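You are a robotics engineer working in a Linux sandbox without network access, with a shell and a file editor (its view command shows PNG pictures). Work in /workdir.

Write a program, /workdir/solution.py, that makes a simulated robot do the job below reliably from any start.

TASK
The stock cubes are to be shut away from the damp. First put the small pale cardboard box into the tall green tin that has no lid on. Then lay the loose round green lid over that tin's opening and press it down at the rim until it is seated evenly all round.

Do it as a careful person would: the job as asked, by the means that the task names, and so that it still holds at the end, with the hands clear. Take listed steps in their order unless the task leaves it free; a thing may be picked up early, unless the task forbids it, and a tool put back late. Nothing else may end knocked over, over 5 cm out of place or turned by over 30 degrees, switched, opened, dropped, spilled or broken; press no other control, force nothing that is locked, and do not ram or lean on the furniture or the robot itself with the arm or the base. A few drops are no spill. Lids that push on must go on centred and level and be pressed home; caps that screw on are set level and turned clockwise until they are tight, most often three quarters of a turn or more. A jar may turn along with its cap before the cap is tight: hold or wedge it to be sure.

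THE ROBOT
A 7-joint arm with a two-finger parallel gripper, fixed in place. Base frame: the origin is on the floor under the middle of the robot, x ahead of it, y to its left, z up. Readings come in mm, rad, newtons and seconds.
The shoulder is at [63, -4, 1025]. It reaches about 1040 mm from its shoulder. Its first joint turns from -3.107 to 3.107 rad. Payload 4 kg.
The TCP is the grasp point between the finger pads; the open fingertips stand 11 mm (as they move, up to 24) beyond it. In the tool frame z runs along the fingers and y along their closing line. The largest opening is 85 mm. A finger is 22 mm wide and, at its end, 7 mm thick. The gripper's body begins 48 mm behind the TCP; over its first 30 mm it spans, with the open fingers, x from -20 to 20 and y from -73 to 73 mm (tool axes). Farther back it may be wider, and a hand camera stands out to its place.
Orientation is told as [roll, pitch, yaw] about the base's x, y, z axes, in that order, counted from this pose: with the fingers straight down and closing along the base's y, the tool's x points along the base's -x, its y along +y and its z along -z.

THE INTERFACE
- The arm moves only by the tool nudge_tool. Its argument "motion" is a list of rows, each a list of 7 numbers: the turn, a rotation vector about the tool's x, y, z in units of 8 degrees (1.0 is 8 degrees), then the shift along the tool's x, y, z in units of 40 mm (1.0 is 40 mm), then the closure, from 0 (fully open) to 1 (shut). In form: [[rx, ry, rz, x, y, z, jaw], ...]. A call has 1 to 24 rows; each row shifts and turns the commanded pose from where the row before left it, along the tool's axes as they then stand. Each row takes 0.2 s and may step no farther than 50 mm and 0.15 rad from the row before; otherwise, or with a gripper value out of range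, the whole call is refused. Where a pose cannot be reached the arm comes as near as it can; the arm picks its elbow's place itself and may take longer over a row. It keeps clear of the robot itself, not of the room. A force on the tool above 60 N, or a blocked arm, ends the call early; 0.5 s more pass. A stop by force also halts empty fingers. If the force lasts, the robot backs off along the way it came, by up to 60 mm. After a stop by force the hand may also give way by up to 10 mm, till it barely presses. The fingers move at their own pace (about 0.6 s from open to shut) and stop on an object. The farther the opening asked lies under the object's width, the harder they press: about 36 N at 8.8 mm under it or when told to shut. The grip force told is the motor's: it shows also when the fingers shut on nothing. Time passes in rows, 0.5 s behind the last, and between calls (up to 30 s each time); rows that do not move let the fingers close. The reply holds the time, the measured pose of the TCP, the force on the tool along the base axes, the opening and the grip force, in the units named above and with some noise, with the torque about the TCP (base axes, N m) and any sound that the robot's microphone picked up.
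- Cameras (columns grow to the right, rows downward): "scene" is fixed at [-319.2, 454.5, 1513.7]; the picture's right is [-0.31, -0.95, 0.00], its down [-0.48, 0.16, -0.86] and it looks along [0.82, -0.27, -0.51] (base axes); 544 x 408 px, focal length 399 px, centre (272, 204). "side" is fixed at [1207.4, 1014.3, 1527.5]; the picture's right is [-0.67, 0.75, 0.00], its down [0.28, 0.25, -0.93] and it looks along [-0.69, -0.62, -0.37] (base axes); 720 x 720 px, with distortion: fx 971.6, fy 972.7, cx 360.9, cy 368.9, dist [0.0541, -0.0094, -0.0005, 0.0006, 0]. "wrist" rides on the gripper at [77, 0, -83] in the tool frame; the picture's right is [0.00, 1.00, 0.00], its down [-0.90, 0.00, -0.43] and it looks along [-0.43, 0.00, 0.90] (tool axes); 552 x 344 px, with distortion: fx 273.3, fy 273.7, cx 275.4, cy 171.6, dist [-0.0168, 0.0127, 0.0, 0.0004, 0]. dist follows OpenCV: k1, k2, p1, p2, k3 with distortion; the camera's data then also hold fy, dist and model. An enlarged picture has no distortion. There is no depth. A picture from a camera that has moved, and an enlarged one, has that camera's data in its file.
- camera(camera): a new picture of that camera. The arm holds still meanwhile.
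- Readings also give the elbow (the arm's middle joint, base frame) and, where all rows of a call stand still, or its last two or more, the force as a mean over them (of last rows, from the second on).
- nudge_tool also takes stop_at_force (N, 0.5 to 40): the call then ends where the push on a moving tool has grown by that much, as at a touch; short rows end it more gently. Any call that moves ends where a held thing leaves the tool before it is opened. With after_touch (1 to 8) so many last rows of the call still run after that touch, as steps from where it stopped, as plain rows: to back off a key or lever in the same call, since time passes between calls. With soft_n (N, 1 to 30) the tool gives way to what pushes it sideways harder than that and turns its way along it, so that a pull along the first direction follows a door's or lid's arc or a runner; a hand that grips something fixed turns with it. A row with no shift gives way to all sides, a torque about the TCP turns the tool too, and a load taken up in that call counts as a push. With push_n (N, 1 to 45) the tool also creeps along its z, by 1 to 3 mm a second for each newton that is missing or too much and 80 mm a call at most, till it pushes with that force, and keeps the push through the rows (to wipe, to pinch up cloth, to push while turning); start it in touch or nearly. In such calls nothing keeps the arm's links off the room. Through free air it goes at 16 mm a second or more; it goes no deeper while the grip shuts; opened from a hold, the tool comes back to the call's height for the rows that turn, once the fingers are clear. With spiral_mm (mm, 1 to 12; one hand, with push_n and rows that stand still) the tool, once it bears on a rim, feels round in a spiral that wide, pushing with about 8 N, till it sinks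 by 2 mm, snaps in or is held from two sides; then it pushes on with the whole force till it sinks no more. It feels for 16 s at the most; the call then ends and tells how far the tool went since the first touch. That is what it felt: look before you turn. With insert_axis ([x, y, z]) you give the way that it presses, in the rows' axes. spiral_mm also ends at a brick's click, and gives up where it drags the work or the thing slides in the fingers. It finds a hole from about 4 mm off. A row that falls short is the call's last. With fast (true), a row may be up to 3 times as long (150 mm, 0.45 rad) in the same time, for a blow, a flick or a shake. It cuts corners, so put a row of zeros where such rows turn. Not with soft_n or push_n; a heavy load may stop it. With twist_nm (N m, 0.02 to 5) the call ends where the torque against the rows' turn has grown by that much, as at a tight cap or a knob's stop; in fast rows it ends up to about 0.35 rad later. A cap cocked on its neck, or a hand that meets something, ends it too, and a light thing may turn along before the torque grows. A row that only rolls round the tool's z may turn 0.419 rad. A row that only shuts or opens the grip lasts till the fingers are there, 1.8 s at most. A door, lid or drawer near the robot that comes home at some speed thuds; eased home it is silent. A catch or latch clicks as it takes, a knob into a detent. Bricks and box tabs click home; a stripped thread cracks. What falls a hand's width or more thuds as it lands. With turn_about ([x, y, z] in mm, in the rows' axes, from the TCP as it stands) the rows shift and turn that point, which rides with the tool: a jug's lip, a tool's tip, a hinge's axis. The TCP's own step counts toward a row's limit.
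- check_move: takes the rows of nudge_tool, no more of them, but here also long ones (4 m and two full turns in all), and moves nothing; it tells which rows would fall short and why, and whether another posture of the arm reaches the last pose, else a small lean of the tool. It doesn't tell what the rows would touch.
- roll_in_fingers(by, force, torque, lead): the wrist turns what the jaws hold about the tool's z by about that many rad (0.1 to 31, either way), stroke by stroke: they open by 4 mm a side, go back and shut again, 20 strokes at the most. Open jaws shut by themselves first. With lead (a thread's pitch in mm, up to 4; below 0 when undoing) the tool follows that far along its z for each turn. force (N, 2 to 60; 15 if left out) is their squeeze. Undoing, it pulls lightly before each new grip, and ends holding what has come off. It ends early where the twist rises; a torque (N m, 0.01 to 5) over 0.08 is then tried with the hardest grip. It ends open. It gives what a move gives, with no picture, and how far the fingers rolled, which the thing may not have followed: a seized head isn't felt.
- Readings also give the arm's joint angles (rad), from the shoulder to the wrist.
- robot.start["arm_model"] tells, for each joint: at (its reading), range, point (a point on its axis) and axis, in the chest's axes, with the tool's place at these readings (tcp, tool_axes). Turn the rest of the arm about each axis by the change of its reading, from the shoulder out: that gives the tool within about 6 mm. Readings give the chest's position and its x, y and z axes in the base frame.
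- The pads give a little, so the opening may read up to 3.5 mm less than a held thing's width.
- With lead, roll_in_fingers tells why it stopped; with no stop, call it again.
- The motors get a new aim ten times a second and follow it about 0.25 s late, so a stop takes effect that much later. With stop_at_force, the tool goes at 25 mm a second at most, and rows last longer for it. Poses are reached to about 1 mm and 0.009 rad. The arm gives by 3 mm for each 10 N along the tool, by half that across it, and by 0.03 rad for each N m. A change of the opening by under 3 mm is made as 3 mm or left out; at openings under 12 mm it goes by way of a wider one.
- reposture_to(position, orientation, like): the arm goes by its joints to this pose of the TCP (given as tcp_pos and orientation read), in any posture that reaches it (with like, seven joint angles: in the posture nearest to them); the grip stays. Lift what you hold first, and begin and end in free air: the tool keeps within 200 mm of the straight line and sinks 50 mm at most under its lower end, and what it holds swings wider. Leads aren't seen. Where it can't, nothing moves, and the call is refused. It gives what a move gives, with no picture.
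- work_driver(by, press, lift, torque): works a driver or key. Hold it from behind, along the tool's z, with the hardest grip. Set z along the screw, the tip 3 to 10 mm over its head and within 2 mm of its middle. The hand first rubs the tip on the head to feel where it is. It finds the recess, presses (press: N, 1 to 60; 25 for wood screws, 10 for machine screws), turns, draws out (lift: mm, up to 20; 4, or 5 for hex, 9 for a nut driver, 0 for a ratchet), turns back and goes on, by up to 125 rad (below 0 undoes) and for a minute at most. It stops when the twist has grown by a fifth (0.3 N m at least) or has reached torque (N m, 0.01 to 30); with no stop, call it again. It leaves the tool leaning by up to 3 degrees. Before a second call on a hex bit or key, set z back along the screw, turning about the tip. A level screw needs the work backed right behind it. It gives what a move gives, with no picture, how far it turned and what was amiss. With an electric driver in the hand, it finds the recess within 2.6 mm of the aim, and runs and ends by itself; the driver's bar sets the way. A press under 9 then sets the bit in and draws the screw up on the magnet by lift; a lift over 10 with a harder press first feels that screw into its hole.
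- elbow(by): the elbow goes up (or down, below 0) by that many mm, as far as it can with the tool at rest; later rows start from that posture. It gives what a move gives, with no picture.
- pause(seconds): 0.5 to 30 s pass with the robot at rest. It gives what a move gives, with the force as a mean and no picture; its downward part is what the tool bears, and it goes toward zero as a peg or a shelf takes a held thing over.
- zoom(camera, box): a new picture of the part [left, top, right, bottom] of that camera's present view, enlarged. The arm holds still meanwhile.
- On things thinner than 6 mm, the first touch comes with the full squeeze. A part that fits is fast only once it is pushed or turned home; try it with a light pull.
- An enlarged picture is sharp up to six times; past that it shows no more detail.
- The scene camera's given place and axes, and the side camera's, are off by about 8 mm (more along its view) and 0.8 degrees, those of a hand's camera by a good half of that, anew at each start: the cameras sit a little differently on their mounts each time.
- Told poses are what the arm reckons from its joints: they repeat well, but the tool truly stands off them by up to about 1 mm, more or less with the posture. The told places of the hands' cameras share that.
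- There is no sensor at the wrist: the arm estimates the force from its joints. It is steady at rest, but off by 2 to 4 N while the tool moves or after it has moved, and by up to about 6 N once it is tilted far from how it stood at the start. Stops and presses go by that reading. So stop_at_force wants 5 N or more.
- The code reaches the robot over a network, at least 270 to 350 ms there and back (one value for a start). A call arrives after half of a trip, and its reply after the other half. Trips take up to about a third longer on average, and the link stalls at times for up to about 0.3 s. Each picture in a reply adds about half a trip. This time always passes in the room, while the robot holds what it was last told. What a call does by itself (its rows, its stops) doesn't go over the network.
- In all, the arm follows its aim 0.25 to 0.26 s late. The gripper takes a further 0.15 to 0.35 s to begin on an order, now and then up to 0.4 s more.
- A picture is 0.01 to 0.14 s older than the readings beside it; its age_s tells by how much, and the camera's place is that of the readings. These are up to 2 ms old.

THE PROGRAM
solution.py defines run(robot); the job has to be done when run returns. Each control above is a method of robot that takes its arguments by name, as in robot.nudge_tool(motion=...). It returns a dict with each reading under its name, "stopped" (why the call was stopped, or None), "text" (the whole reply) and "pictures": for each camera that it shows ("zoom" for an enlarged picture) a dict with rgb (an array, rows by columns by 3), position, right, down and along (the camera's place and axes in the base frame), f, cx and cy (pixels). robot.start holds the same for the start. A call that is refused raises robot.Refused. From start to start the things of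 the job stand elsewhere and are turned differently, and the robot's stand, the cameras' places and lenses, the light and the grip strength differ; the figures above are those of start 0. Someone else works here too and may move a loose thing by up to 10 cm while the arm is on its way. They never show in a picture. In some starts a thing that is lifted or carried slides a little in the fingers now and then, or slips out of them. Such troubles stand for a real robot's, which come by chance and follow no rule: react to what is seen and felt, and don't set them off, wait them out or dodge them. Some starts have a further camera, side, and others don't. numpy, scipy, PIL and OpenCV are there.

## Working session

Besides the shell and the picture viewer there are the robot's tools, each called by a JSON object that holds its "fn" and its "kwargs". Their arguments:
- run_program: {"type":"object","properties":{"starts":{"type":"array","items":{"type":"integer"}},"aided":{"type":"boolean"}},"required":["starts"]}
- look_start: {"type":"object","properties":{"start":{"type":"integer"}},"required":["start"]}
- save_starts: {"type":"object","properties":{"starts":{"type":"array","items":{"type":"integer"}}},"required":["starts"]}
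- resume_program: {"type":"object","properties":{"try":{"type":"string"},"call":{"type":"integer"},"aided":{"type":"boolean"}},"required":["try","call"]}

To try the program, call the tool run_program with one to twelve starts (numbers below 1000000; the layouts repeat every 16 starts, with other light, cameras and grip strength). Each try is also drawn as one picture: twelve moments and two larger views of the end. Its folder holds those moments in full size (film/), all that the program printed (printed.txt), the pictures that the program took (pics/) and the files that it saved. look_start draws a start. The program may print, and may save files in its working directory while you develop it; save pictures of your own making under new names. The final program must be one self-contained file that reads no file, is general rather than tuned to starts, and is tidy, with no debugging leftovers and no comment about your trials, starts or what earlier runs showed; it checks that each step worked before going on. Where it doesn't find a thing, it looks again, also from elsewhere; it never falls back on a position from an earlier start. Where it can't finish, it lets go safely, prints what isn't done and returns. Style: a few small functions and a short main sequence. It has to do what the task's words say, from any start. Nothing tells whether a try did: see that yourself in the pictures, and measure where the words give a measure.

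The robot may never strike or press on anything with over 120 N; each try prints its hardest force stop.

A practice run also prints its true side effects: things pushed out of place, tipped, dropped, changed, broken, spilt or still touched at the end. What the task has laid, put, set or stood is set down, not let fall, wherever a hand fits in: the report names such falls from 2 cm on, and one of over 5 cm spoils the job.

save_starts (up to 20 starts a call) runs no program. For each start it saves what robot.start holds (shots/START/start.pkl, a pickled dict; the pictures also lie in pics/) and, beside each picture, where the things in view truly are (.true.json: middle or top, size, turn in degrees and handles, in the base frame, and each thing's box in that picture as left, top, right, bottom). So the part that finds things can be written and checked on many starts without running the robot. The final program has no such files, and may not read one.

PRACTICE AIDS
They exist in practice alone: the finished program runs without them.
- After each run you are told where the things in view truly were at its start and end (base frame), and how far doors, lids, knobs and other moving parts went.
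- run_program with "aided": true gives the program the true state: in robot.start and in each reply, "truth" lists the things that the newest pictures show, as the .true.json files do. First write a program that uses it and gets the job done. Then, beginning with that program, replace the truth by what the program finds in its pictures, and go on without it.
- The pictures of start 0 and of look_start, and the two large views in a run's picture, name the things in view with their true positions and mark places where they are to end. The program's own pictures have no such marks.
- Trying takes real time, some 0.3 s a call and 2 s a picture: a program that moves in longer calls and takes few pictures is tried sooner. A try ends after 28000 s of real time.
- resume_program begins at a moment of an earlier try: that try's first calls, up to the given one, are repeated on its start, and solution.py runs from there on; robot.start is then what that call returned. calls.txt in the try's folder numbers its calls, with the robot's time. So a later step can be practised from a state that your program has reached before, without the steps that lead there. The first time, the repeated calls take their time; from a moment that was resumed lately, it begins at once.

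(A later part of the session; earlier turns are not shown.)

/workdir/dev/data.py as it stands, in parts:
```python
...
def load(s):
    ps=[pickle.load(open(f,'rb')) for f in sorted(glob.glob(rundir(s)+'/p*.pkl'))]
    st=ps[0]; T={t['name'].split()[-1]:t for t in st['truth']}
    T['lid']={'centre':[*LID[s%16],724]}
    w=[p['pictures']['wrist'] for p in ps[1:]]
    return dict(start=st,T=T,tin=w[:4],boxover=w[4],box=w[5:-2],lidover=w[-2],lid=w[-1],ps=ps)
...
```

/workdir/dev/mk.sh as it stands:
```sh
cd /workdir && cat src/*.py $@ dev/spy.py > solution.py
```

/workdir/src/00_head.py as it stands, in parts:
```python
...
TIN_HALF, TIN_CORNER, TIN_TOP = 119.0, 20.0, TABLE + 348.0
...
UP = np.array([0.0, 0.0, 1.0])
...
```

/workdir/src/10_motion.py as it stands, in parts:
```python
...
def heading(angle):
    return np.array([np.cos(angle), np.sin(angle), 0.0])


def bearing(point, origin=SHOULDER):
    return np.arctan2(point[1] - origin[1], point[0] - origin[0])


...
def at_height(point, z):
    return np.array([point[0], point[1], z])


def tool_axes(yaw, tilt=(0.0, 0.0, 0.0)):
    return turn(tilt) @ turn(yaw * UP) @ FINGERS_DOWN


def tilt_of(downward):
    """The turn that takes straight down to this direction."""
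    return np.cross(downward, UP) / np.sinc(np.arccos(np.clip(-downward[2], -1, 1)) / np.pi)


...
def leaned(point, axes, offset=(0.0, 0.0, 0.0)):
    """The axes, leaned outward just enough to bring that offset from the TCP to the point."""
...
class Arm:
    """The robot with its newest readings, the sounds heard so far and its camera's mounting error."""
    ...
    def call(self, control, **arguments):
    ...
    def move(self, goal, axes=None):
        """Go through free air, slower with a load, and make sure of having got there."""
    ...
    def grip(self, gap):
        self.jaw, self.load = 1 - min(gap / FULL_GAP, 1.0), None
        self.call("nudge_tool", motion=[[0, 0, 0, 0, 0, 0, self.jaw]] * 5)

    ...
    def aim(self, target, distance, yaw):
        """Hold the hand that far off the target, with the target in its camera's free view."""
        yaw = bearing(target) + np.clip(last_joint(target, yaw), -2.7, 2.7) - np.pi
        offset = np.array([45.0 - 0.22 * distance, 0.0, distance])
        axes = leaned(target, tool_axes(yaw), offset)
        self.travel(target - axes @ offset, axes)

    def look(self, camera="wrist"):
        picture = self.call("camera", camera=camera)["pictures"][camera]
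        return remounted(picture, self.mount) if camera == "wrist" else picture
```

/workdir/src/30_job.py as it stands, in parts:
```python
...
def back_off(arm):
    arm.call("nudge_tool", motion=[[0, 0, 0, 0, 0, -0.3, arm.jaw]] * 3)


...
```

View /tmp/m.png

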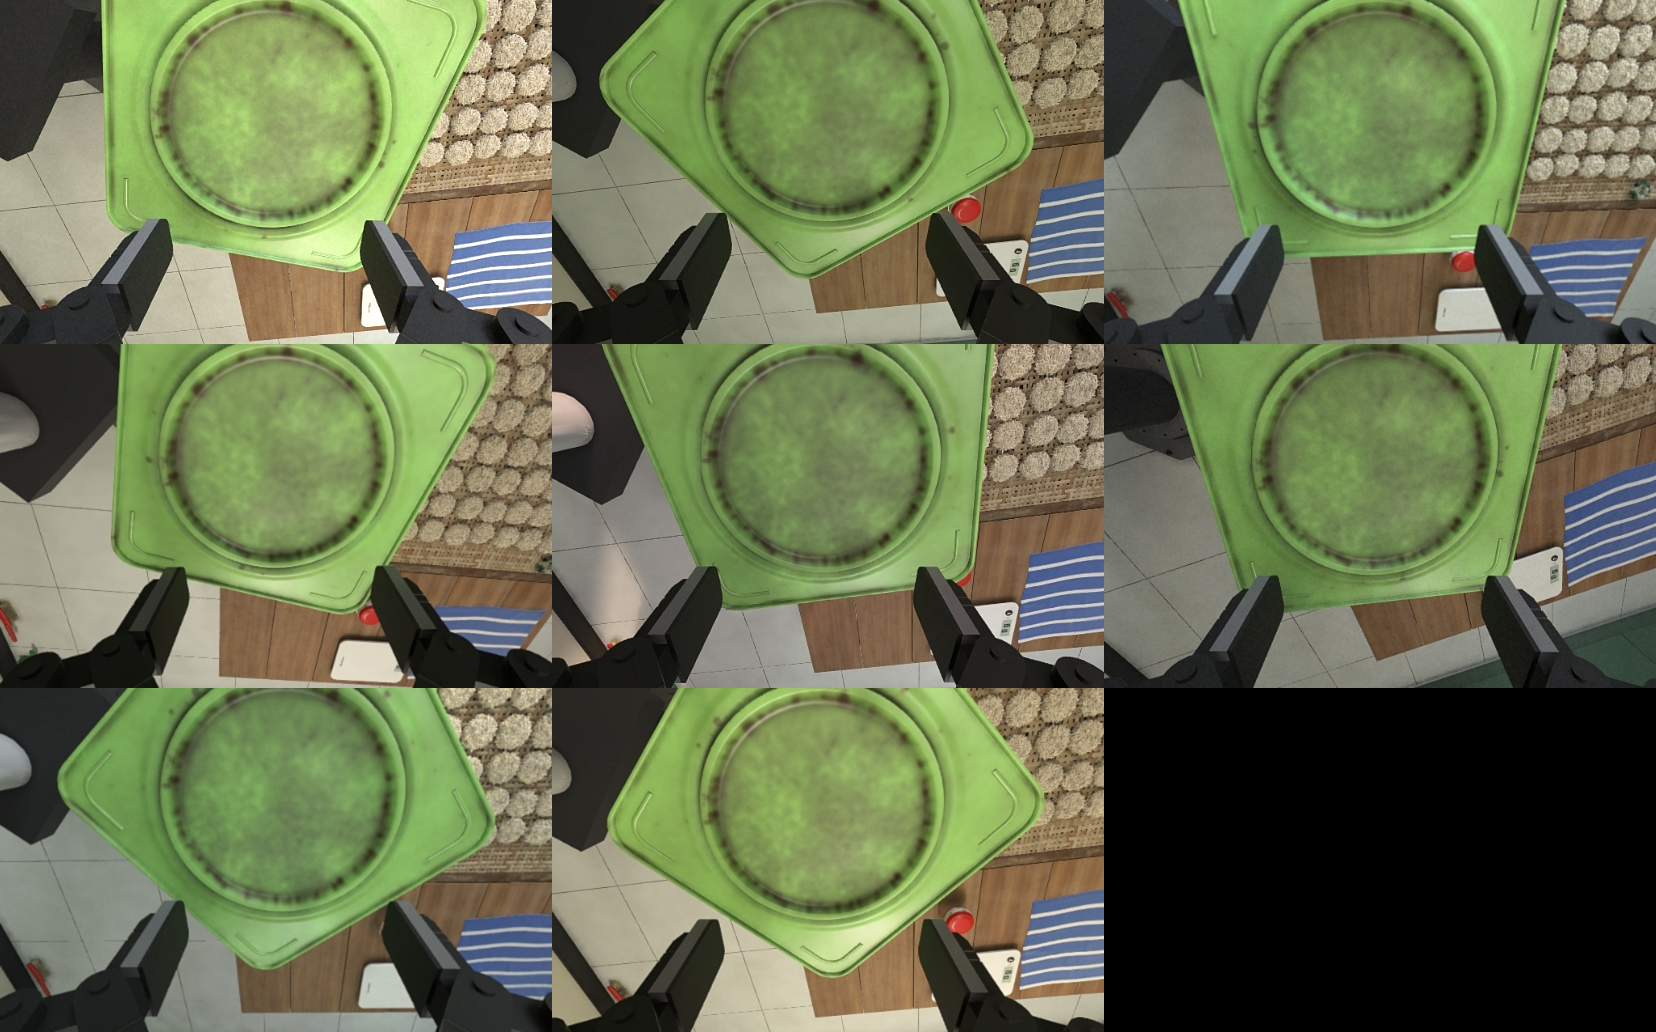

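```bash
cd /workdir && cat > dev/moves.py <<'EOF'
import pickle,glob,sys,numpy as np
for d in sorted(sum((glob.glob(f'runs/{p}_start*') for p in sys.argv[1:]),[])):
    last={}; out=[]
    for f in sorted(glob.glob(d+'/p*.pkl')):
        l=pickle.load(open(f,'rb'))
        for t in l.get('truth',[]):
            n=t['name']; c=np.array(t.get('centre',t.get('top',[0,0,0])),float)
            if n in last and np.linalg.norm(c-last[n])>4 and abs(c[2]-last[n][2])<3 and c[2]<1000: out.append((f[-7:-4],n,last[n].tolist(),c.tolist()))
            last[n]=c
    print(d,out)
EOF
python dev/moves.py 026 027 028 029 030 031 032
```

```text
runs/026_start16 []
runs/026_start25 []
runs/026_start27 []
runs/027_start16 [('021', 'drying rice cake', [423.0, 664.0, 727.0], [465.0, 630.0, 728.0]), ('021', 'drying rice cake', [465.0, 630.0, 728.0], [377.0, 710.0, 728.0]), ('021', 'drying rice cake', [377.0, 710.0, 728.0], [507.0, 590.0, 728.0]), ('021', 'drying rice cake', [507.0, 590.0, 728.0], [544.0, 554.0, 728.0]), ('021', 'drying rice cake', [544.0, 554.0, 728.0], [452.0, 707.0, 728.0]), ('021', 'drying rice cake', [452.0, 707.0, 728.0], [502.0, 670.0, 727.0]), ('021', 'drying rice cake', [502.0, 670.0, 727.0], [331.0, 763.0, 727.0]), ('021', 'drying rice cake', [331.0, 763.0, 727.0], [540.0, 630.0, 727.0]), ('021', 'drying rice cake', [540.0, 630.0, 727.0], [418.0, 745.0, 727.0]), ('021', 'drying rice cake', [418.0, 745.0, 727.0], [582.0, 516.0, 727.0]), ('021', 'drying rice cake', [582.0, 516.0, 727.0], [584.0, 603.0, 727.0]), ('021', 'drying rice cake', [584.0, 603.0, 727.0], [294.0, 802.0, 727.0])]
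runs/027_start17 []
runs/027_start18 []
runs/027_start19 [('019', 'drying rice cake', [352.0, 664.0, 727.0], [395.0, 630.0, 728.0]), ('019', 'drying rice cake', [395.0, 630.0, 728.0], [436.0, 590.0, 728.0]), ('019', 'drying rice cake', [436.0, 590.0, 728.0], [306.0, 710.0, 728.0]), ('019', 'drying rice cake', [306.0, 710.0, 728.0], [473.0, 554.0, 728.0]), ('019', 'drying rice cake', [473.0, 554.0, 728.0], [381.0, 707.0, 728.0]), ('019', 'drying rice cake', [381.0, 707.0, 728.0], [431.0, 670.0, 727.0]), ('019', 'drying rice cake', [431.0, 670.0, 727.0], [469.0, 630.0, 727.0]), ('019', 'drying rice cake', [469.0, 630.0, 727.0], [260.0, 763.0, 727.0]), ('019', 'drying rice cake', [260.0, 763.0, 727.0], [347.0, 745.0, 727.0]), ('019', 'drying rice cake', [347.0, 745.0, 727.0], [511.0, 516.0, 727.0]), ('019', 'drying rice cake', [511.0, 516.0, 727.0], [513.0, 603.0, 727.0]), ('019', 'drying rice cake', [513.0, 603.0, 727.0], [423.0, 738.0, 727.0])]
runs/027_start20 [('020', 'drying rice cake', [387.0, 628.0, 727.0], [430.0, 595.0, 728.0]), ('020', 'drying rice cake', [430.0, 595.0, 728.0], [342.0, 675.0, 728.0]), ('020', 'drying rice cake', [342.0, 675.0, 728.0], [472.0, 555.0, 728.0]), ('020', 'drying rice cake', [472.0, 555.0, 728.0], [508.0, 519.0, 728.0]), ('020', 'drying rice cake', [508.0, 519.0, 728.0], [416.0, 671.0, 728.0]), ('020', 'drying rice cake', [416.0, 671.0, 728.0], [295.0, 727.0, 727.0]), ('020', 'drying rice cake', [295.0, 727.0, 727.0], [467.0, 635.0, 727.0]), ('020', 'drying rice cake', [467.0, 635.0, 727.0], [382.0, 710.0, 727.0]), ('020', 'drying rice cake', [382.0, 710.0, 727.0], [505.0, 595.0, 727.0]), ('020', 'drying rice cake', [505.0, 595.0, 727.0], [546.0, 480.0, 727.0]), ('020', 'drying rice cake', [546.0, 480.0, 727.0], [259.0, 767.0, 727.0]),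 ('020', 'drying rice cake', [259.0, 767.0, 727.0], [331.0, 767.0, 728.0])]
runs/027_start21 [('020', 'drying rice cake', [352.0, 664.0, 727.0], [395.0, 630.0, 728.0]), ('020', 'drying rice cake', [395.0, 630.0, 728.0], [306.0, 710.0, 728.0]), ('020', 'drying rice cake', [306.0, 710.0, 728.0], [436.0, 590.0, 728.0]), ('020', 'drying rice cake', [436.0, 590.0, 728.0], [473.0, 554.0, 728.0]), ('020', 'drying rice cake', [473.0, 554.0, 728.0], [381.0, 707.0, 728.0]), ('020', 'drying rice cake', [381.0, 707.0, 728.0], [260.0, 763.0, 727.0]), ('020', 'drying rice cake', [260.0, 763.0, 727.0], [431.0, 670.0, 727.0]), ('020', 'drying rice cake', [431.0, 670.0, 727.0], [347.0, 745.0, 727.0]), ('020', 'drying rice cake', [347.0, 745.0, 727.0], [511.0, 516.0, 727.0]), ('020', 'drying rice cake', [511.0, 516.0, 727.0], [224.0, 802.0, 727.0]), ('020', 'drying rice cake', [224.0, 802.0, 727.0], [296.0, 803.0, 728.0]), ('020', 'drying rice cake', [296.0, 803.0, 728.0], [513.0, 603.0, 727.0])]
runs/027_start22 [('017', 'drying rice cake', [687.0, 410.0, 727.0], [645.0, 452.0, 728.0]), ('017', 'drying rice cake', [645.0, 452.0, 728.0], [735.0, 449.0, 728.0]), ('017', 'drying rice cake', [735.0, 449.0, 728.0], [601.0, 497.0, 727.0]), ('017', 'drying rice cake', [601.0, 497.0, 727.0], [687.0, 496.0, 727.0]), ('023', 'drying rice cake', [687.0, 496.0, 727.0], [352.0, 734.0, 727.0]), ('023', 'drying rice cake', [352.0, 734.0, 727.0], [395.0, 701.0, 728.0]), ('023', 'drying rice cake', [395.0, 701.0, 728.0], [436.0, 661.0, 728.0]), ('023', 'drying rice cake', [436.0, 661.0, 728.0], [306.0, 781.0, 728.0]), ('023', 'drying rice cake', [306.0, 781.0, 728.0], [473.0, 625.0, 728.0]), ('023', 'drying rice cake', [473.0, 625.0, 728.0], [381.0, 777.0, 728.0]), ('023', 'drying rice cake', [381.0, 777.0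, 728.0], [431.0, 741.0, 727.0]), ('023', 'drying rice cake', [431.0, 741.0, 727.0], [260.0, 833.0, 727.0]), ('023', 'drying rice cake', [260.0, 833.0, 727.0], [469.0, 701.0, 727.0]), ('023', 'drying rice cake', [469.0, 701.0, 727.0], [347.0, 816.0, 727.0]), ('023', 'drying rice cake', [347.0, 816.0, 727.0], [511.0, 586.0, 727.0]), ('023', 'drying rice cake', [511.0, 586.0, 727.0], [513.0, 673.0, 727.0]), ('023', 'drying rice cake', [513.0, 673.0, 727.0], [224.0, 873.0, 727.0])]
runs/027_start23 []
runs/028_start17 [('018', 'drying rice cake', [687.0, 410.0, 727.0], [645.0, 452.0, 728.0]), ('018', 'drying rice cake', [645.0, 452.0, 728.0], [735.0, 449.0, 728.0]), ('018', 'drying rice cake', [735.0, 449.0, 728.0], [687.0, 496.0, 727.0]), ('018', 'drying rice cake', [687.0, 496.0, 727.0], [601.0, 497.0, 727.0]), ('018', 'drying rice cake', [601.0, 497.0, 727.0], [775.0, 495.0, 727.0]), ('018', 'drying rice cake', [775.0, 495.0, 727.0], [644.0, 536.0, 727.0]), ('018', 'drying rice cake', [644.0, 536.0, 727.0], [730.0, 540.0, 727.0]), ('024', 'drying rice cake', [730.0, 540.0, 727.0], [352.0, 734.0, 727.0]), ('024', 'drying rice cake', [352.0, 734.0, 727.0], [395.0, 701.0, 728.0]), ('024', 'drying rice cake', [395.0, 701.0, 728.0], [306.0, 781.0, 728.0]), ('024', 'drying rice cake', [306.0, 781.0, 728.0], [436.0, 661.0, 728.0]), ('024', 'drying rice cake', [436.0, 661.0, 728.0], [473.0, 625.0, 728.0]), ('024', 'drying rice cake', [473.0, 625.0, 728.0], [381.0, 777.0, 728.0]), ('024', 'drying rice cake', [381.0, 777.0, 728.0], [260.0, 833.0, 727.0]), ('024', 'drying rice cake', [260.0, 833.0, 727.0], [431.0, 741.0, 727.0]), ('024', 'drying rice cake', [431.0, 741.0, 727.0], [347.0, 816.0, 727.0]), ('024', 'drying rice cake', [347.0, 816.0, 727.0], [511.0, 586.0, 727.0]), ('024',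 'drying rice cake', [511.0, 586.0, 727.0], [513.0, 673.0, 727.0]), ('024', 'drying rice cake', [513.0, 673.0, 727.0], [423.0, 808.0, 727.0]), ('024', 'drying rice cake', [423.0, 808.0, 727.0], [471.0, 778.0, 728.0])]
runs/028_start18 [('020', 'drying rice cake', [387.0, 699.0, 727.0], [430.0, 665.0, 728.0]), ('020', 'drying rice cake', [430.0, 665.0, 728.0], [342.0, 745.0, 728.0]), ('020', 'drying rice cake', [342.0, 745.0, 728.0], [472.0, 626.0, 728.0]), ('020', 'drying rice cake', [472.0, 626.0, 728.0], [508.0, 589.0, 728.0]), ('020', 'drying rice cake', [508.0, 589.0, 728.0], [416.0, 742.0, 728.0]), ('020', 'drying rice cake', [416.0, 742.0, 728.0], [467.0, 705.0, 727.0]), ('020', 'drying rice cake', [467.0, 705.0, 727.0], [505.0, 665.0, 727.0]), ('020', 'drying rice cake', [505.0, 665.0, 727.0], [382.0, 781.0, 727.0]), ('020', 'drying rice cake', [382.0, 781.0, 727.0], [546.0, 551.0, 727.0]), ('020', 'drying rice cake', [546.0, 551.0, 727.0], [259.0, 838.0, 727.0]), ('020', 'drying rice cake', [259.0, 838.0, 727.0], [458.0, 773.0, 727.0]), ('020', 'drying rice cake', [458.0, 773.0, 727.0], [507.0, 742.0, 728.0])]
runs/028_start23 [('018', 'drying rice cake', [687.0, 410.0, 727.0], [735.0, 449.0, 728.0]), ('018', 'drying rice cake', [735.0, 449.0, 728.0], [645.0, 452.0, 728.0]), ('018', 'drying rice cake', [645.0, 452.0, 728.0], [687.0, 496.0, 727.0]), ('018', 'drying rice cake', [687.0, 496.0, 727.0], [601.0, 497.0, 727.0]), ('018', 'drying rice cake', [601.0, 497.0, 727.0], [775.0, 495.0, 727.0]), ('018', 'drying rice cake', [775.0, 495.0, 727.0], [644.0, 536.0, 727.0]), ('018', 'drying rice cake', [644.0, 536.0, 727.0], [730.0, 540.0, 727.0]), ('018', 'drying rice cake', [730.0, 540.0, 727.0], [822.0, 536.0, 727.0]), ('018', 'drying rice cake', [822.0, 536.0, 727.0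], [555.0, 542.0, 727.0]), ('018', 'drying rice cake', [555.0, 542.0, 727.0], [686.0, 577.0, 727.0]), ('018', 'drying rice cake', [686.0, 577.0, 727.0], [597.0, 584.0, 727.0]), ('025', 'drying rice cake', [597.0, 584.0, 727.0], [352.0, 734.0, 727.0]), ('025', 'drying rice cake', [352.0, 734.0, 727.0], [395.0, 701.0, 728.0]), ('025', 'drying rice cake', [395.0, 701.0, 728.0], [306.0, 781.0, 728.0]), ('025', 'drying rice cake', [306.0, 781.0, 728.0], [436.0, 661.0, 728.0]), ('025', 'drying rice cake', [436.0, 661.0, 728.0], [381.0, 777.0, 728.0]), ('025', 'drying rice cake', [381.0, 777.0, 728.0], [260.0, 833.0, 727.0]), ('025', 'drying rice cake', [260.0, 833.0, 727.0], [473.0, 625.0, 728.0]), ('025', 'drying rice cake', [473.0, 625.0, 728.0], [431.0, 741.0, 727.0]), ('025', 'drying rice cake', [431.0, 741.0, 727.0], [347.0, 816.0, 727.0]), ('025', 'drying rice cake', [347.0, 816.0, 727.0], [469.0, 701.0, 727.0]), ('025', 'drying rice cake', [469.0, 701.0, 727.0], [511.0, 586.0, 727.0]), ('025', 'drying rice cake', [511.0, 586.0, 727.0], [423.0, 808.0, 727.0]), ('025', 'drying rice cake', [423.0, 808.0, 727.0], [513.0, 673.0, 727.0])]
runs/028_start24 [('021', 'drying rice cake', [458.0, 699.0, 727.0], [501.0, 665.0, 728.0]), ('021', 'drying rice cake', [501.0, 665.0, 728.0], [412.0, 745.0, 728.0]), ('021', 'drying rice cake', [412.0, 745.0, 728.0], [542.0, 626.0, 728.0]), ('021', 'drying rice cake', [542.0, 626.0, 728.0], [579.0, 589.0, 728.0]), ('021', 'drying rice cake', [579.0, 589.0, 728.0], [487.0, 742.0, 728.0]), ('021', 'drying rice cake', [487.0, 742.0, 728.0], [366.0, 798.0, 727.0]), ('021', 'drying rice cake', [366.0, 798.0, 727.0], [537.0, 705.0, 727.0]), ('021', 'drying rice cake', [537.0, 705.0, 727.0], [453.0, 781.0, 727.0]), ('021', 'drying rice cake', [453.0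, 781.0, 727.0], [575.0, 665.0, 727.0]), ('021', 'drying rice cake', [575.0, 665.0, 727.0], [617.0, 551.0, 727.0]), ('021', 'drying rice cake', [617.0, 551.0, 727.0], [330.0, 838.0, 727.0]), ('021', 'drying rice cake', [330.0, 838.0, 727.0], [619.0, 638.0, 727.0])]
runs/028_start25 [('018', 'drying rice cake', [793.0, 375.0, 727.0], [751.0, 417.0, 728.0]), ('018', 'drying rice cake', [751.0, 417.0, 728.0], [841.0, 414.0, 728.0]), ('018', 'drying rice cake', [841.0, 414.0, 728.0], [794.0, 461.0, 727.0]), ('018', 'drying rice cake', [794.0, 461.0, 727.0], [707.0, 461.0, 727.0]), ('018', 'drying rice cake', [707.0, 461.0, 727.0], [881.0, 460.0, 727.0]), ('018', 'drying rice cake', [881.0, 460.0, 727.0], [750.0, 501.0, 727.0]), ('018', 'drying rice cake', [750.0, 501.0, 727.0], [836.0, 505.0, 727.0]), ('025', 'drying rice cake', [836.0, 505.0, 727.0], [458.0, 699.0, 727.0]), ('025', 'drying rice cake', [458.0, 699.0, 727.0], [501.0, 665.0, 728.0]), ('025', 'drying rice cake', [501.0, 665.0, 728.0], [412.0, 745.0, 728.0]), ('025', 'drying rice cake', [412.0, 745.0, 728.0], [542.0, 626.0, 728.0]), ('025', 'drying rice cake', [542.0, 626.0, 728.0], [487.0, 742.0, 728.0]), ('025', 'drying rice cake', [487.0, 742.0, 728.0], [579.0, 589.0, 728.0]), ('025', 'drying rice cake', [579.0, 589.0, 728.0], [366.0, 798.0, 727.0]), ('025', 'drying rice cake', [366.0, 798.0, 727.0], [537.0, 705.0, 727.0]), ('025', 'drying rice cake', [537.0, 705.0, 727.0], [453.0, 781.0, 727.0]), ('025', 'drying rice cake', [453.0, 781.0, 727.0], [575.0, 665.0, 727.0]), ('025', 'drying rice cake', [575.0, 665.0, 727.0], [617.0, 551.0, 727.0]), ('025', 'drying rice cake', [617.0, 551.0, 727.0], [330.0, 838.0, 727.0]), ('025', 'drying rice cake', [330.0, 838.0, 727.0], [529.0, 773.0, 727.0])]
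runs/028_start26 [('017', 'drying rice cake', [687.0, 340.0, 727.0], [735.0, 379.0, 728.0]), ('017', 'drying rice cake', [735.0, 379.0, 728.0], [645.0, 382.0, 728.0]), ('017', 'drying rice cake', [645.0, 382.0, 728.0], [687.0, 426.0, 727.0]), ('017', 'drying rice cake', [687.0, 426.0, 727.0], [775.0, 425.0, 727.0]), ('017', 'drying rice cake', [775.0, 425.0, 727.0], [601.0, 426.0, 727.0]), ('017', 'drying rice cake', [601.0, 426.0, 727.0], [730.0, 469.0, 727.0]), ('017', 'drying rice cake', [730.0, 469.0, 727.0], [644.0, 466.0, 727.0]), ('017', 'drying rice cake', [644.0, 466.0, 727.0], [822.0, 466.0, 727.0]), ('017', 'drying rice cake', [822.0, 466.0, 727.0], [686.0, 506.0, 727.0]), ('017', 'drying rice cake', [686.0, 506.0, 727.0], [555.0, 471.0, 727.0]), ('017', 'drying rice cake', [555.0, 471.0, 727.0], [775.0, 515.0, 728.0]), ('024', 'drying rice cake', [775.0, 515.0, 728.0], [352.0, 664.0, 727.0]), ('024', 'drying rice cake', [352.0, 664.0, 727.0], [395.0, 630.0, 728.0]), ('024', 'drying rice cake', [395.0, 630.0, 728.0], [306.0, 710.0, 728.0]), ('024', 'drying rice cake', [306.0, 710.0, 728.0], [436.0, 590.0, 728.0]), ('024', 'drying rice cake', [436.0, 590.0, 728.0], [260.0, 763.0, 727.0]), ('024', 'drying rice cake', [260.0, 763.0, 727.0], [381.0, 707.0, 728.0]), ('024', 'drying rice cake', [381.0, 707.0, 728.0], [473.0, 554.0, 728.0]), ('024', 'drying rice cake', [473.0, 554.0, 728.0], [431.0, 670.0, 727.0]), ('024', 'drying rice cake', [431.0, 670.0, 727.0], [347.0, 745.0, 727.0]), ('024', 'drying rice cake', [347.0, 745.0, 727.0], [469.0, 630.0, 727.0]), ('024', 'drying rice cake', [469.0, 630.0, 727.0], [224.0, 802.0, 727.0]), ('024', 'drying rice cake', [224.0, 802.0, 727.0], [511.0, 516.0, 727.0]), ('024', 'drying rice cake', [511.0, 516.0, 727.0], [423.0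, 738.0, 727.0])]
runs/028_start27 [('025', 'drying rice cake', [793.0, 375.0, 727.0], [458.0, 699.0, 727.0]), ('025', 'drying rice cake', [458.0, 699.0, 727.0], [501.0, 665.0, 728.0]), ('025', 'drying rice cake', [501.0, 665.0, 728.0], [412.0, 745.0, 728.0]), ('025', 'drying rice cake', [412.0, 745.0, 728.0], [542.0, 626.0, 728.0]), ('025', 'drying rice cake', [542.0, 626.0, 728.0], [579.0, 589.0, 728.0]), ('025', 'drying rice cake', [579.0, 589.0, 728.0], [487.0, 742.0, 728.0]), ('025', 'drying rice cake', [487.0, 742.0, 728.0], [366.0, 798.0, 727.0]), ('025', 'drying rice cake', [366.0, 798.0, 727.0], [537.0, 705.0, 727.0]), ('025', 'drying rice cake', [537.0, 705.0, 727.0], [453.0, 781.0, 727.0]), ('025', 'drying rice cake', [453.0, 781.0, 727.0], [575.0, 665.0, 727.0]), ('025', 'drying rice cake', [575.0, 665.0, 727.0], [617.0, 551.0, 727.0]), ('025', 'drying rice cake', [617.0, 551.0, 727.0], [330.0, 838.0, 727.0]), ('025', 'drying rice cake', [330.0, 838.0, 727.0], [619.0, 638.0, 727.0])]
runs/028_start28 [('022', 'drying rice cake', [387.0, 699.0, 727.0], [430.0, 665.0, 728.0]), ('022', 'drying rice cake', [430.0, 665.0, 728.0], [342.0, 745.0, 728.0]), ('022', 'drying rice cake', [342.0, 745.0, 728.0], [472.0, 626.0, 728.0]), ('022', 'drying rice cake', [472.0, 626.0, 728.0], [508.0, 589.0, 728.0]), ('022', 'drying rice cake', [508.0, 589.0, 728.0], [416.0, 742.0, 728.0]), ('022', 'drying rice cake', [416.0, 742.0, 728.0], [295.0, 798.0, 727.0]), ('022', 'drying rice cake', [295.0, 798.0, 727.0], [467.0, 705.0, 727.0]), ('022', 'drying rice cake', [467.0, 705.0, 727.0], [382.0, 781.0, 727.0]), ('022', 'drying rice cake', [382.0, 781.0, 727.0], [505.0, 665.0, 727.0]), ('022', 'drying rice cake', [505.0, 665.0, 727.0], [546.0, 551.0, 727.0]), ('022', 'drying rice cake',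 [546.0, 551.0, 727.0], [259.0, 838.0, 727.0]), ('022', 'drying rice cake', [259.0, 838.0, 727.0], [548.0, 638.0, 727.0])]
< truncated lines 20-28 >
...7.0]), ('021', 'drying rice cake', [679.0, 501.0, 727.0], [810.0, 460.0, 727.0]), ('021', 'drying rice cake', [810.0, 460.0, 727.0], [633.0, 549.0, 727.0]), ('021', 'drying rice cake', [633.0, 549.0, 727.0], [765.0, 505.0, 727.0]), ('021', 'drying rice cake', [765.0, 505.0, 727.0], [721.0, 541.0, 727.0]), ('021', 'drying rice cake', [721.0, 541.0, 727.0], [588.0, 600.0, 727.0]), ('025', 'drying rice cake', [588.0, 600.0, 727.0], [722.0, 375.0, 727.0]), ('025', 'drying rice cake', [722.0, 375.0, 727.0], [680.0, 417.0, 728.0]), ('025', 'drying rice cake', [680.0, 417.0, 728.0], [636.0, 461.0, 727.0]), ('025', 'drying rice cake', [636.0, 461.0, 727.0], [770.0, 414.0, 728.0]), ('025', 'drying rice cake', [770.0, 414.0, 728.0], [723.0, 461.0, 727.0]), ('025', 'drying rice cake', [723.0, 461.0, 727.0], [591.0, 507.0, 727.0]), ('025', 'drying rice cake', [591.0, 507.0, 727.0], [679.0, 501.0, 727.0]), ('025', 'drying rice cake', [679.0, 501.0, 727.0], [810.0, 460.0, 727.0]), ('025', 'drying rice cake', [810.0, 460.0, 727.0], [633.0, 549.0, 727.0]), ('025', 'drying rice cake', [633.0, 549.0, 727.0], [765.0, 505.0, 727.0]), ('025', 'drying rice cake', [765.0, 505.0, 727.0], [721.0, 541.0, 727.0]), ('025', 'drying rice cake', [721.0, 541.0, 727.0], [588.0, 600.0, 727.0]), ('029', 'drying rice cake', [588.0, 600.0, 727.0], [722.0, 375.0, 727.0]), ('029', 'drying rice cake', [722.0, 375.0, 727.0], [680.0, 417.0, 728.0]), ('029', 'drying rice cake', [680.0, 417.0, 728.0], [636.0, 461.0, 727.0]), ('029', 'drying rice cake', [636.0, 461.0, 727.0], [770.0, 414.0, 728.0]), ('029', 'drying rice cake', [770.0, 414.0, 728.0], [723.0, 461.0, 727.0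]), ('029', 'drying rice cake', [723.0, 461.0, 727.0], [591.0, 507.0, 727.0]), ('029', 'drying rice cake', [591.0, 507.0, 727.0], [679.0, 501.0, 727.0]), ('029', 'drying rice cake', [679.0, 501.0, 727.0], [810.0, 460.0, 727.0]), ('029', 'drying rice cake', [810.0, 460.0, 727.0], [633.0, 549.0, 727.0]), ('029', 'drying rice cake', [633.0, 549.0, 727.0], [765.0, 505.0, 727.0]), ('029', 'drying rice cake', [765.0, 505.0, 727.0], [721.0, 541.0, 727.0]), ('029', 'drying rice cake', [721.0, 541.0, 727.0], [588.0, 600.0, 727.0]), ('033', 'drying rice cake', [588.0, 600.0, 727.0], [722.0, 375.0, 727.0]), ('033', 'drying rice cake', [722.0, 375.0, 727.0], [680.0, 417.0, 728.0]), ('033', 'drying rice cake', [680.0, 417.0, 728.0], [636.0, 461.0, 727.0]), ('033', 'drying rice cake', [636.0, 461.0, 727.0], [770.0, 414.0, 728.0]), ('033', 'drying rice cake', [770.0, 414.0, 728.0], [723.0, 461.0, 727.0]), ('033', 'drying rice cake', [723.0, 461.0, 727.0], [591.0, 507.0, 727.0]), ('033', 'drying rice cake', [591.0, 507.0, 727.0], [679.0, 501.0, 727.0]), ('033', 'drying rice cake', [679.0, 501.0, 727.0], [810.0, 460.0, 727.0]), ('033', 'drying rice cake', [810.0, 460.0, 727.0], [633.0, 549.0, 727.0]), ('033', 'drying rice cake', [633.0, 549.0, 727.0], [765.0, 505.0, 727.0]), ('033', 'drying rice cake', [765.0, 505.0, 727.0], [721.0, 541.0, 727.0]), ('033', 'drying rice cake', [721.0, 541.0, 727.0], [588.0, 600.0, 727.0]), ('041', 'drying rice cake', [588.0, 600.0, 727.0], [722.0, 375.0, 727.0]), ('041', 'drying rice cake', [722.0, 375.0, 727.0], [680.0, 417.0, 728.0]), ('041', 'drying rice cake', [680.0, 417.0, 728.0], [636.0, 461.0, 727.0]), ('041', 'drying rice cake', [636.0, 461.0, 727.0], [770.0, 414.0, 728.0]), ('041', 'drying rice cake', [770.0, 414.0, 728.0], [723.0, 461.0, 727.0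]), ('041', 'drying rice cake', [723.0, 461.0, 727.0], [591.0, 507.0, 727.0]), ('041', 'drying rice cake', [591.0, 507.0, 727.0], [679.0, 501.0, 727.0]), ('041', 'drying rice cake', [679.0, 501.0, 727.0], [810.0, 460.0, 727.0]), ('041', 'drying rice cake', [810.0, 460.0, 727.0], [633.0, 549.0, 727.0]), ('041', 'drying rice cake', [633.0, 549.0, 727.0], [765.0, 505.0, 727.0]), ('041', 'drying rice cake', [765.0, 505.0, 727.0], [721.0, 541.0, 727.0]), ('041', 'drying rice cake', [721.0, 541.0, 727.0], [588.0, 600.0, 727.0]), ('064', 'drying rice cake', [588.0, 600.0, 727.0], [430.0, 665.0, 728.0]), ('064', 'drying rice cake', [430.0, 665.0, 728.0], [472.0, 626.0, 728.0]), ('064', 'drying rice cake', [472.0, 626.0, 728.0], [505.0, 665.0, 727.0]), ('064', 'drying rice cake', [505.0, 665.0, 727.0], [259.0, 838.0, 727.0]), ('064', 'drying rice cake', [259.0, 838.0, 727.0], [636.0, 461.0, 727.0]), ('064', 'drying rice cake', [636.0, 461.0, 727.0], [633.0, 549.0, 727.0]), ('064', 'drying rice cake', [633.0, 549.0, 727.0], [219.0, 874.0, 728.0])]
runs/032_start23 [('022', 'drying rice cake', [687.0, 410.0, 727.0], [645.0, 452.0, 728.0]), ('022', 'drying rice cake', [645.0, 452.0, 728.0], [735.0, 449.0, 728.0]), ('022', 'drying rice cake', [735.0, 449.0, 728.0], [687.0, 496.0, 727.0]), ('022', 'drying rice cake', [687.0, 496.0, 727.0], [601.0, 497.0, 727.0]), ('022', 'drying rice cake', [601.0, 497.0, 727.0], [775.0, 495.0, 727.0]), ('022', 'drying rice cake', [775.0, 495.0, 727.0], [644.0, 536.0, 727.0]), ('022', 'drying rice cake', [644.0, 536.0, 727.0], [730.0, 540.0, 727.0]), ('022', 'drying rice cake', [730.0, 540.0, 727.0], [555.0, 542.0, 727.0]), ('022', 'drying rice cake', [555.0, 542.0, 727.0], [822.0, 536.0, 727.0]), ('022', 'drying rice cake', [822.0, 536.0, 727.0], [686.0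, 577.0, 727.0]), ('022', 'drying rice cake', [686.0, 577.0, 727.0], [597.0, 584.0, 727.0]), ('026', 'drying rice cake', [597.0, 584.0, 727.0], [687.0, 410.0, 727.0]), ('026', 'drying rice cake', [687.0, 410.0, 727.0], [735.0, 449.0, 728.0]), ('026', 'drying rice cake', [735.0, 449.0, 728.0], [645.0, 452.0, 728.0]), ('026', 'drying rice cake', [645.0, 452.0, 728.0], [687.0, 496.0, 727.0]), ('026', 'drying rice cake', [687.0, 496.0, 727.0], [775.0, 495.0, 727.0]), ('026', 'drying rice cake', [775.0, 495.0, 727.0], [601.0, 497.0, 727.0]), ('026', 'drying rice cake', [601.0, 497.0, 727.0], [644.0, 536.0, 727.0]), ('026', 'drying rice cake', [644.0, 536.0, 727.0], [730.0, 540.0, 727.0]), ('026', 'drying rice cake', [730.0, 540.0, 727.0], [822.0, 536.0, 727.0]), ('026', 'drying rice cake', [822.0, 536.0, 727.0], [555.0, 542.0, 727.0]), ('026', 'drying rice cake', [555.0, 542.0, 727.0], [686.0, 577.0, 727.0]), ('026', 'drying rice cake', [686.0, 577.0, 727.0], [597.0, 584.0, 727.0]), ('048', 'drying rice cake', [597.0, 584.0, 727.0], [352.0, 734.0, 727.0]), ('048', 'drying rice cake', [352.0, 734.0, 727.0], [395.0, 701.0, 728.0]), ('048', 'drying rice cake', [395.0, 701.0, 728.0], [436.0, 661.0, 728.0]), ('048', 'drying rice cake', [436.0, 661.0, 728.0], [473.0, 625.0, 728.0]), ('048', 'drying rice cake', [473.0, 625.0, 728.0], [431.0, 741.0, 727.0]), ('048', 'drying rice cake', [431.0, 741.0, 727.0], [511.0, 586.0, 727.0]), ('048', 'drying rice cake', [511.0, 586.0, 727.0], [469.0, 701.0, 727.0]), ('048', 'drying rice cake', [469.0, 701.0, 727.0], [513.0, 673.0, 727.0]), ('048', 'drying rice cake', [513.0, 673.0, 727.0], [555.0, 542.0, 727.0]), ('048', 'drying rice cake', [555.0, 542.0, 727.0], [552.0, 635.0, 727.0]), ('048', 'drying rice cake', [552.0, 635.0, 727.0], [471.0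, 778.0, 728.0]), ('048', 'drying rice cake', [471.0, 778.0, 728.0], [510.0, 733.0, 727.0]), ('048', 'drying rice cake', [510.0, 733.0, 727.0], [601.0, 497.0, 727.0])]
runs/032_start25 [('021', 'drying rice cake', [793.0, 375.0, 727.0], [841.0, 414.0, 728.0]), ('021', 'drying rice cake', [841.0, 414.0, 728.0], [751.0, 417.0, 728.0]), ('021', 'drying rice cake', [751.0, 417.0, 728.0], [794.0, 461.0, 727.0]), ('021', 'drying rice cake', [794.0, 461.0, 727.0], [881.0, 460.0, 727.0]), ('021', 'drying rice cake', [881.0, 460.0, 727.0], [707.0, 461.0, 727.0]), ('021', 'drying rice cake', [707.0, 461.0, 727.0], [750.0, 501.0, 727.0]), ('021', 'drying rice cake', [750.0, 501.0, 727.0], [836.0, 505.0, 727.0]), ('021', 'drying rice cake', [836.0, 505.0, 727.0], [928.0, 501.0, 727.0]), ('021', 'drying rice cake', [928.0, 501.0, 727.0], [792.0, 541.0, 727.0])]
runs/032_start26 [('021', 'drying rice cake', [687.0, 340.0, 727.0], [735.0, 379.0, 728.0]), ('021', 'drying rice cake', [735.0, 379.0, 728.0], [645.0, 382.0, 728.0]), ('021', 'drying rice cake', [645.0, 382.0, 728.0], [687.0, 426.0, 727.0]), ('021', 'drying rice cake', [687.0, 426.0, 727.0], [775.0, 425.0, 727.0]), ('021', 'drying rice cake', [775.0, 425.0, 727.0], [601.0, 426.0, 727.0]), ('021', 'drying rice cake', [601.0, 426.0, 727.0], [730.0, 469.0, 727.0]), ('021', 'drying rice cake', [730.0, 469.0, 727.0], [644.0, 466.0, 727.0]), ('021', 'drying rice cake', [644.0, 466.0, 727.0], [822.0, 466.0, 727.0]), ('021', 'drying rice cake', [822.0, 466.0, 727.0], [686.0, 506.0, 727.0]), ('021', 'drying rice cake', [686.0, 506.0, 727.0], [555.0, 471.0, 727.0]), ('021', 'drying rice cake', [555.0, 471.0, 727.0], [775.0, 515.0, 728.0]), ('025', 'drying rice cake', [775.0, 515.0, 728.0], [687.0, 340.0, 727.0]), ('025', 'drying rice cake',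 [687.0, 340.0, 727.0], [735.0, 379.0, 728.0]), ('025', 'drying rice cake', [735.0, 379.0, 728.0], [645.0, 382.0, 728.0]), ('025', 'drying rice cake', [645.0, 382.0, 728.0], [687.0, 426.0, 727.0]), ('025', 'drying rice cake', [687.0, 426.0, 727.0], [775.0, 425.0, 727.0]), ('025', 'drying rice cake', [775.0, 425.0, 727.0], [601.0, 426.0, 727.0]), ('025', 'drying rice cake', [601.0, 426.0, 727.0], [730.0, 469.0, 727.0]), ('025', 'drying rice cake', [730.0, 469.0, 727.0], [644.0, 466.0, 727.0]), ('025', 'drying rice cake', [644.0, 466.0, 727.0], [822.0, 466.0, 727.0]), ('025', 'drying rice cake', [822.0, 466.0, 727.0], [686.0, 506.0, 727.0]), ('025', 'drying rice cake', [686.0, 506.0, 727.0], [555.0, 471.0, 727.0]), ('025', 'drying rice cake', [555.0, 471.0, 727.0], [775.0, 515.0, 728.0]), ('048', 'drying rice cake', [775.0, 515.0, 728.0], [352.0, 664.0, 727.0]), ('048', 'drying rice cake', [352.0, 664.0, 727.0], [395.0, 630.0, 728.0]), ('048', 'drying rice cake', [395.0, 630.0, 728.0], [436.0, 590.0, 728.0]), ('048', 'drying rice cake', [436.0, 590.0, 728.0], [473.0, 554.0, 728.0]), ('048', 'drying rice cake', [473.0, 554.0, 728.0], [511.0, 516.0, 727.0]), ('048', 'drying rice cake', [511.0, 516.0, 727.0], [431.0, 670.0, 727.0]), ('048', 'drying rice cake', [431.0, 670.0, 727.0], [469.0, 630.0, 727.0]), ('048', 'drying rice cake', [469.0, 630.0, 727.0], [555.0, 471.0, 727.0]), ('048', 'drying rice cake', [555.0, 471.0, 727.0], [513.0, 603.0, 727.0]), ('048', 'drying rice cake', [513.0, 603.0, 727.0], [224.0, 802.0, 727.0]), ('048', 'drying rice cake', [224.0, 802.0, 727.0], [552.0, 564.0, 727.0]), ('048', 'drying rice cake', [552.0, 564.0, 727.0], [510.0, 663.0, 727.0]), ('048', 'drying rice cake', [510.0, 663.0, 727.0], [471.0, 707.0, 728.0])]
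runs/032_start27 [('024', 'drying rice cake', [793.0, 375.0, 727.0], [751.0, 417.0, 728.0]), ('047', 'drying rice cake', [751.0, 417.0, 728.0], [458.0, 699.0, 727.0]), ('047', 'drying rice cake', [458.0, 699.0, 727.0], [501.0, 665.0, 728.0]), ('047', 'drying rice cake', [501.0, 665.0, 728.0], [542.0, 626.0, 728.0]), ('047', 'drying rice cake', [542.0, 626.0, 728.0], [412.0, 745.0, 728.0]), ('047', 'drying rice cake', [412.0, 745.0, 728.0], [579.0, 589.0, 728.0]), ('047', 'drying rice cake', [579.0, 589.0, 728.0], [617.0, 551.0, 727.0]), ('047', 'drying rice cake', [617.0, 551.0, 727.0], [487.0, 742.0, 728.0]), ('047', 'drying rice cake', [487.0, 742.0, 728.0], [366.0, 798.0, 727.0]), ('047', 'drying rice cake', [366.0, 798.0, 727.0], [537.0, 705.0, 727.0]), ('047', 'drying rice cake', [537.0, 705.0, 727.0], [575.0, 665.0, 727.0]), ('047', 'drying rice cake', [575.0, 665.0, 727.0], [453.0, 781.0, 727.0]), ('047', 'drying rice cake', [453.0, 781.0, 727.0], [619.0, 638.0, 727.0]), ('047', 'drying rice cake', [619.0, 638.0, 727.0], [662.0, 507.0, 727.0])]
runs/032_start30 [('020', 'drying rice cake', [687.0, 410.0, 727.0], [735.0, 449.0, 728.0]), ('020', 'drying rice cake', [735.0, 449.0, 728.0], [645.0, 452.0, 728.0]), ('020', 'drying rice cake', [645.0, 452.0, 728.0], [775.0, 495.0, 727.0]), ('020', 'drying rice cake', [775.0, 495.0, 727.0], [687.0, 496.0, 727.0]), ('020', 'drying rice cake', [687.0, 496.0, 727.0], [601.0, 497.0, 727.0]), ('020', 'drying rice cake', [601.0, 497.0, 727.0], [730.0, 540.0, 727.0]), ('020', 'drying rice cake', [730.0, 540.0, 727.0], [822.0, 536.0, 727.0]), ('020', 'drying rice cake', [822.0, 536.0, 727.0], [644.0, 536.0, 727.0]), ('020', 'drying rice cake', [644.0, 536.0, 727.0], [686.0, 577.0, 727.0]), ('020', 'drying rice cake', [686.0, 577.0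, 727.0], [775.0, 585.0, 728.0]), ('047', 'drying rice cake', [775.0, 585.0, 728.0], [395.0, 701.0, 728.0]), ('047', 'drying rice cake', [395.0, 701.0, 728.0], [352.0, 734.0, 727.0]), ('047', 'drying rice cake', [352.0, 734.0, 727.0], [436.0, 661.0, 728.0]), ('047', 'drying rice cake', [436.0, 661.0, 728.0], [473.0, 625.0, 728.0]), ('047', 'drying rice cake', [473.0, 625.0, 728.0], [306.0, 781.0, 728.0]), ('047', 'drying rice cake', [306.0, 781.0, 728.0], [511.0, 586.0, 727.0]), ('047', 'drying rice cake', [511.0, 586.0, 727.0], [381.0, 777.0, 728.0]), ('047', 'drying rice cake', [381.0, 777.0, 728.0], [431.0, 741.0, 727.0]), ('047', 'drying rice cake', [431.0, 741.0, 727.0], [469.0, 701.0, 727.0]), ('047', 'drying rice cake', [469.0, 701.0, 727.0], [260.0, 833.0, 727.0]), ('047', 'drying rice cake', [260.0, 833.0, 727.0], [347.0, 816.0, 727.0]), ('047', 'drying rice cake', [347.0, 816.0, 727.0], [555.0, 542.0, 727.0]), ('047', 'drying rice cake', [555.0, 542.0, 727.0], [513.0, 673.0, 727.0]), ('062', 'stained tin lid', [219.0, 573.0, 724.0], [214.0, 562.0, 724.0]), ('062', 'drying rice cake', [513.0, 673.0, 727.0], [395.0, 701.0, 728.0]), ('062', 'drying rice cake', [395.0, 701.0, 728.0], [352.0, 734.0, 727.0]), ('062', 'drying rice cake', [352.0, 734.0, 727.0], [436.0, 661.0, 728.0]), ('062', 'drying rice cake', [436.0, 661.0, 728.0], [473.0, 625.0, 728.0]), ('062', 'drying rice cake', [473.0, 625.0, 728.0], [306.0, 781.0, 728.0]), ('062', 'drying rice cake', [306.0, 781.0, 728.0], [511.0, 586.0, 727.0]), ('062', 'drying rice cake', [511.0, 586.0, 727.0], [381.0, 777.0, 728.0]), ('062', 'drying rice cake', [381.0, 777.0, 728.0], [431.0, 741.0, 727.0]), ('062', 'drying rice cake', [431.0, 741.0, 727.0], [469.0, 701.0, 727.0]), ('062', 'drying rice cake', [469.0, 701.0,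 727.0], [260.0, 833.0, 727.0]), ('062', 'drying rice cake', [260.0, 833.0, 727.0], [347.0, 816.0, 727.0]), ('062', 'drying rice cake', [347.0, 816.0, 727.0], [555.0, 542.0, 727.0]), ('062', 'drying rice cake', [555.0, 542.0, 727.0], [513.0, 673.0, 727.0])]
```

```bash
cd /workdir && sed -i "s/            if n in last and/            if n.split()[-1] in ('box','tin','lid') and n in last and/" dev/moves.py && python dev/moves.py 026 027 028 029 030 031 032 | grep -v '\[\]$' | cut -c1-200
for s in 17 18 26 27 30; do grep -m1 press_lid/grip runs/032_start$s/log.txt | cut -c1-80; grep 'tin fit' runs/032_start$s/log.txt | tail -1; done
cat > dev/e13.py <<'EOF'
TOPS = np.array([[480.6, 330], [364.3, 371.7], [459, 307], [453, 382], [432, 277], [594, 292], [418, 346]])
def push(arm, force, rows=8, **k):
    r = arm.call("nudge_tool", motion=[[0, 0, 0, 0, 0, 0, arm.jaw]] * rows, push_n=force, **k)
    return f'{np.round(r["force"]).tolist()} z{r["tcp_pos"][2]}{"SNAP" if "snap" in r["text"] else ""}{r["stopped"] or ""}'
def run(robot):
    arm = Arm(robot); arm.jaw = 1.0
    top = at_height(TOPS[np.argmin(np.linalg.norm(TOPS - (arm.tcp + 21 * heading(bearing(arm.tcp) + np.pi / 2))[:2], axis=1))], TIN_TOP)
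    print(top)
    arm.grip(85)
    for k in (2, 0, 1, 3):
        a = bearing(top) + k * np.pi / 2
        place = top + 62 * heading(a) + 25 * UP
        axes = leaned(place, tool_axes(bearing(top) - (np.pi if k % 2 == 0 else np.pi / 2)))
        arm.move(place + 10 * UP, axes); arm.move(place, axes)
        arm.sounds = ''
        out = [push(arm, f, insert_axis=(axes.T @ -UP).tolist()) if 0 else push(arm, f) for f in (8, 20, 40)]
        back_off(arm); arm.move(at_height(arm.tcp, TIN_TOP + 35))
        print(k, np.round(np.linalg.norm(tilt_of(axes[:, 2])), 2), *out, arm.sounds)
    arm.aim(top, 110, bearing(top) - np.pi / 2); arm.look()
EOF
sh dev/mk.sh dev/e13.py
```

```text
runs/031_start28 [('031', 'stock cube box', [631.0, 129.0, 756.0], [626.0, 126.0, 756.0])]
runs/032_start30 [('062', 'stained tin lid', [219.0, 573.0, 724.0], [214.0, 562.0, 724.0])]
73 135.3 press_lid/grip nudge {'motion': 5} [472.2, 291.8, 1178.3] [0.002, -0.00
   # tin fit [458.93 308.54] 61 61
87 163.8 press_lid/grip nudge {'motion': 5} [464.3, 364.6, 1178.7] [0.038, 0.005
   # tin fit [452.83 382.25] 74 74
77 137.7 press_lid/grip nudge {'motion': 5} [444.6, 262.3, 1178.2] [0.003, -0.00
   # tin fit [432.01 278.13] 75 76
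71 137.5 press_lid/grip nudge {'motion': 5} [590.9, 265.5, 1176.9] [0.143, 0.002
   # tin fit [594.09 291.52] 73 77
85 165.2 press_lid/grip nudge {'motion': 5} [432.1, 332.2, 1176.9] [0.003, -0.00
   # tin fit [416.92 346.78] 65 67
```

{"fn": "resume_program", "kwargs": {"try": "runs/032_start18", "call": 87, "aided": true}}

```text
start 18: the program ran to its end; ended at 226 s after 32 calls; force stops 0; side effects: none; picture: runs/035_start18/film.png
truly, at the start (base frame, mm): stock cube box middle [576.0, 213.0, 756.0], turned -34.0 degrees; stained cracker tin middle [453.0, 382.0, 894.0], turned 135.0 degrees
truly, at the end (base frame, mm): stock cube box middle [460.0, 388.0, 760.0], turned -20.0 degrees; stained cracker tin middle [453.0, 382.0, 894.0], turned 135.0 degrees; stained tin lid middle [453.0, 382.0, 1067.0], turned 112.0 degrees
truly, parts that move: dial turns from 0 (shut) to 355 (open) degrees: 0 at the start, 0 to 0 on the way, 0 at the end
[ 453.  382. 1068.]
2 0.0 [0.0, 0.0, 8.0] z1081.8 [0.0, -1.0, 20.0] z1081.4 [-2.0, -3.0, 40.0] z1080.7 
0 0.0 [-2.0, 0.0, 7.0] z1082.6 [-2.0, -0.0, 20.0] z1081.0 [-2.0, -1.0, 40.0] z1080.2SNAP heard: snap
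1 0.0 [-1.0, -0.0, 5.0] z1081.9 [-2.0, -2.0, 20.0] z1081.5 [-3.0, -6.0, 40.0] z1080.9 
3 0.0 [-2.0, -1.0, 8.0] z1081.6 [-2.0, -3.0, 21.0] z1081.4 [-5.0, -5.0, 40.0] z1080.8
```

{"fn": "resume_program", "kwargs": {"try": "runs/032_start27", "call": 71, "aided": true}}

```text
start 27: the program crashed; ended at 172 s after 18 calls; force stops 0; side effects: none; picture: runs/036_start27/film.png
truly, at the start (base frame, mm): stock cube box middle [716.0, 1.0, 756.0], turned -83.0 degrees; stained cracker tin middle [595.0, 293.0, 895.0], turned -60.0 degrees
truly, at the end (base frame, mm): stock cube box middle [608.0, 316.0, 738.0], turned -10.0 degrees; stained cracker tin middle [595.0, 293.0, 895.0], turned -60.0 degrees; stained tin lid middle [594.0, 292.0, 1068.0], turned 104.0 degrees; drying rice cake middle [751.0, 417.0, 728.0], turned 59.0 degrees; drying rice cake middle [707.0, 461.0, 727.0], turned -159.0 degrees; drying rice cake middle [793.0, 375.0, 727.0], turned -56.0 degrees; drying rice cake middle [662.0, 507.0, 727.0], turned 109.0 degrees; drying rice cake middle [794.0, 461.0, 727.0], turned -147.0 degrees; drying rice cake middle [750.0, 501.0, 727.0], turned -150.0 degrees; drying rice cake middle [841.0, 414.0, 728.0], turned -167.0 degrees; drying rice cake middle [617.0, 551.0, 727.0], turned 153.0 degrees; drying rice cake middle [703.0, 549.0, 727.0], turned -34.0 degrees
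truly, parts that move: dial turns from 0 (shut) to 355 (open) degrees: 0 at the start, 0 to 0 on the way, 0 at the end
[ 594.  292. 1068.]
2 0.0 [-1.0, -1.0, 7.0] z1082.6 [-2.0, -1.0, 20.0] z1082.3 [-4.0, -2.0, 39.0] z1081.7 
Traceback (most recent call last):
  File "solution.py", line 708, in _run
    return _main(spy)
  File "solution.py", line 675, in run
    back_off(arm); arm.move(at_height(arm.tcp, TIN_TOP + 35))
                   ~~~~~~~~^^^^^^^^^^^^^^^^^^^^^^^^^^^^^^^^^^
  File "solution.py", line 178, in move
    raise Trouble(stopped)
<run_path>.Trouble: stopped in row 1: the held thing left the tool; the commanded pose is now the measured one
```

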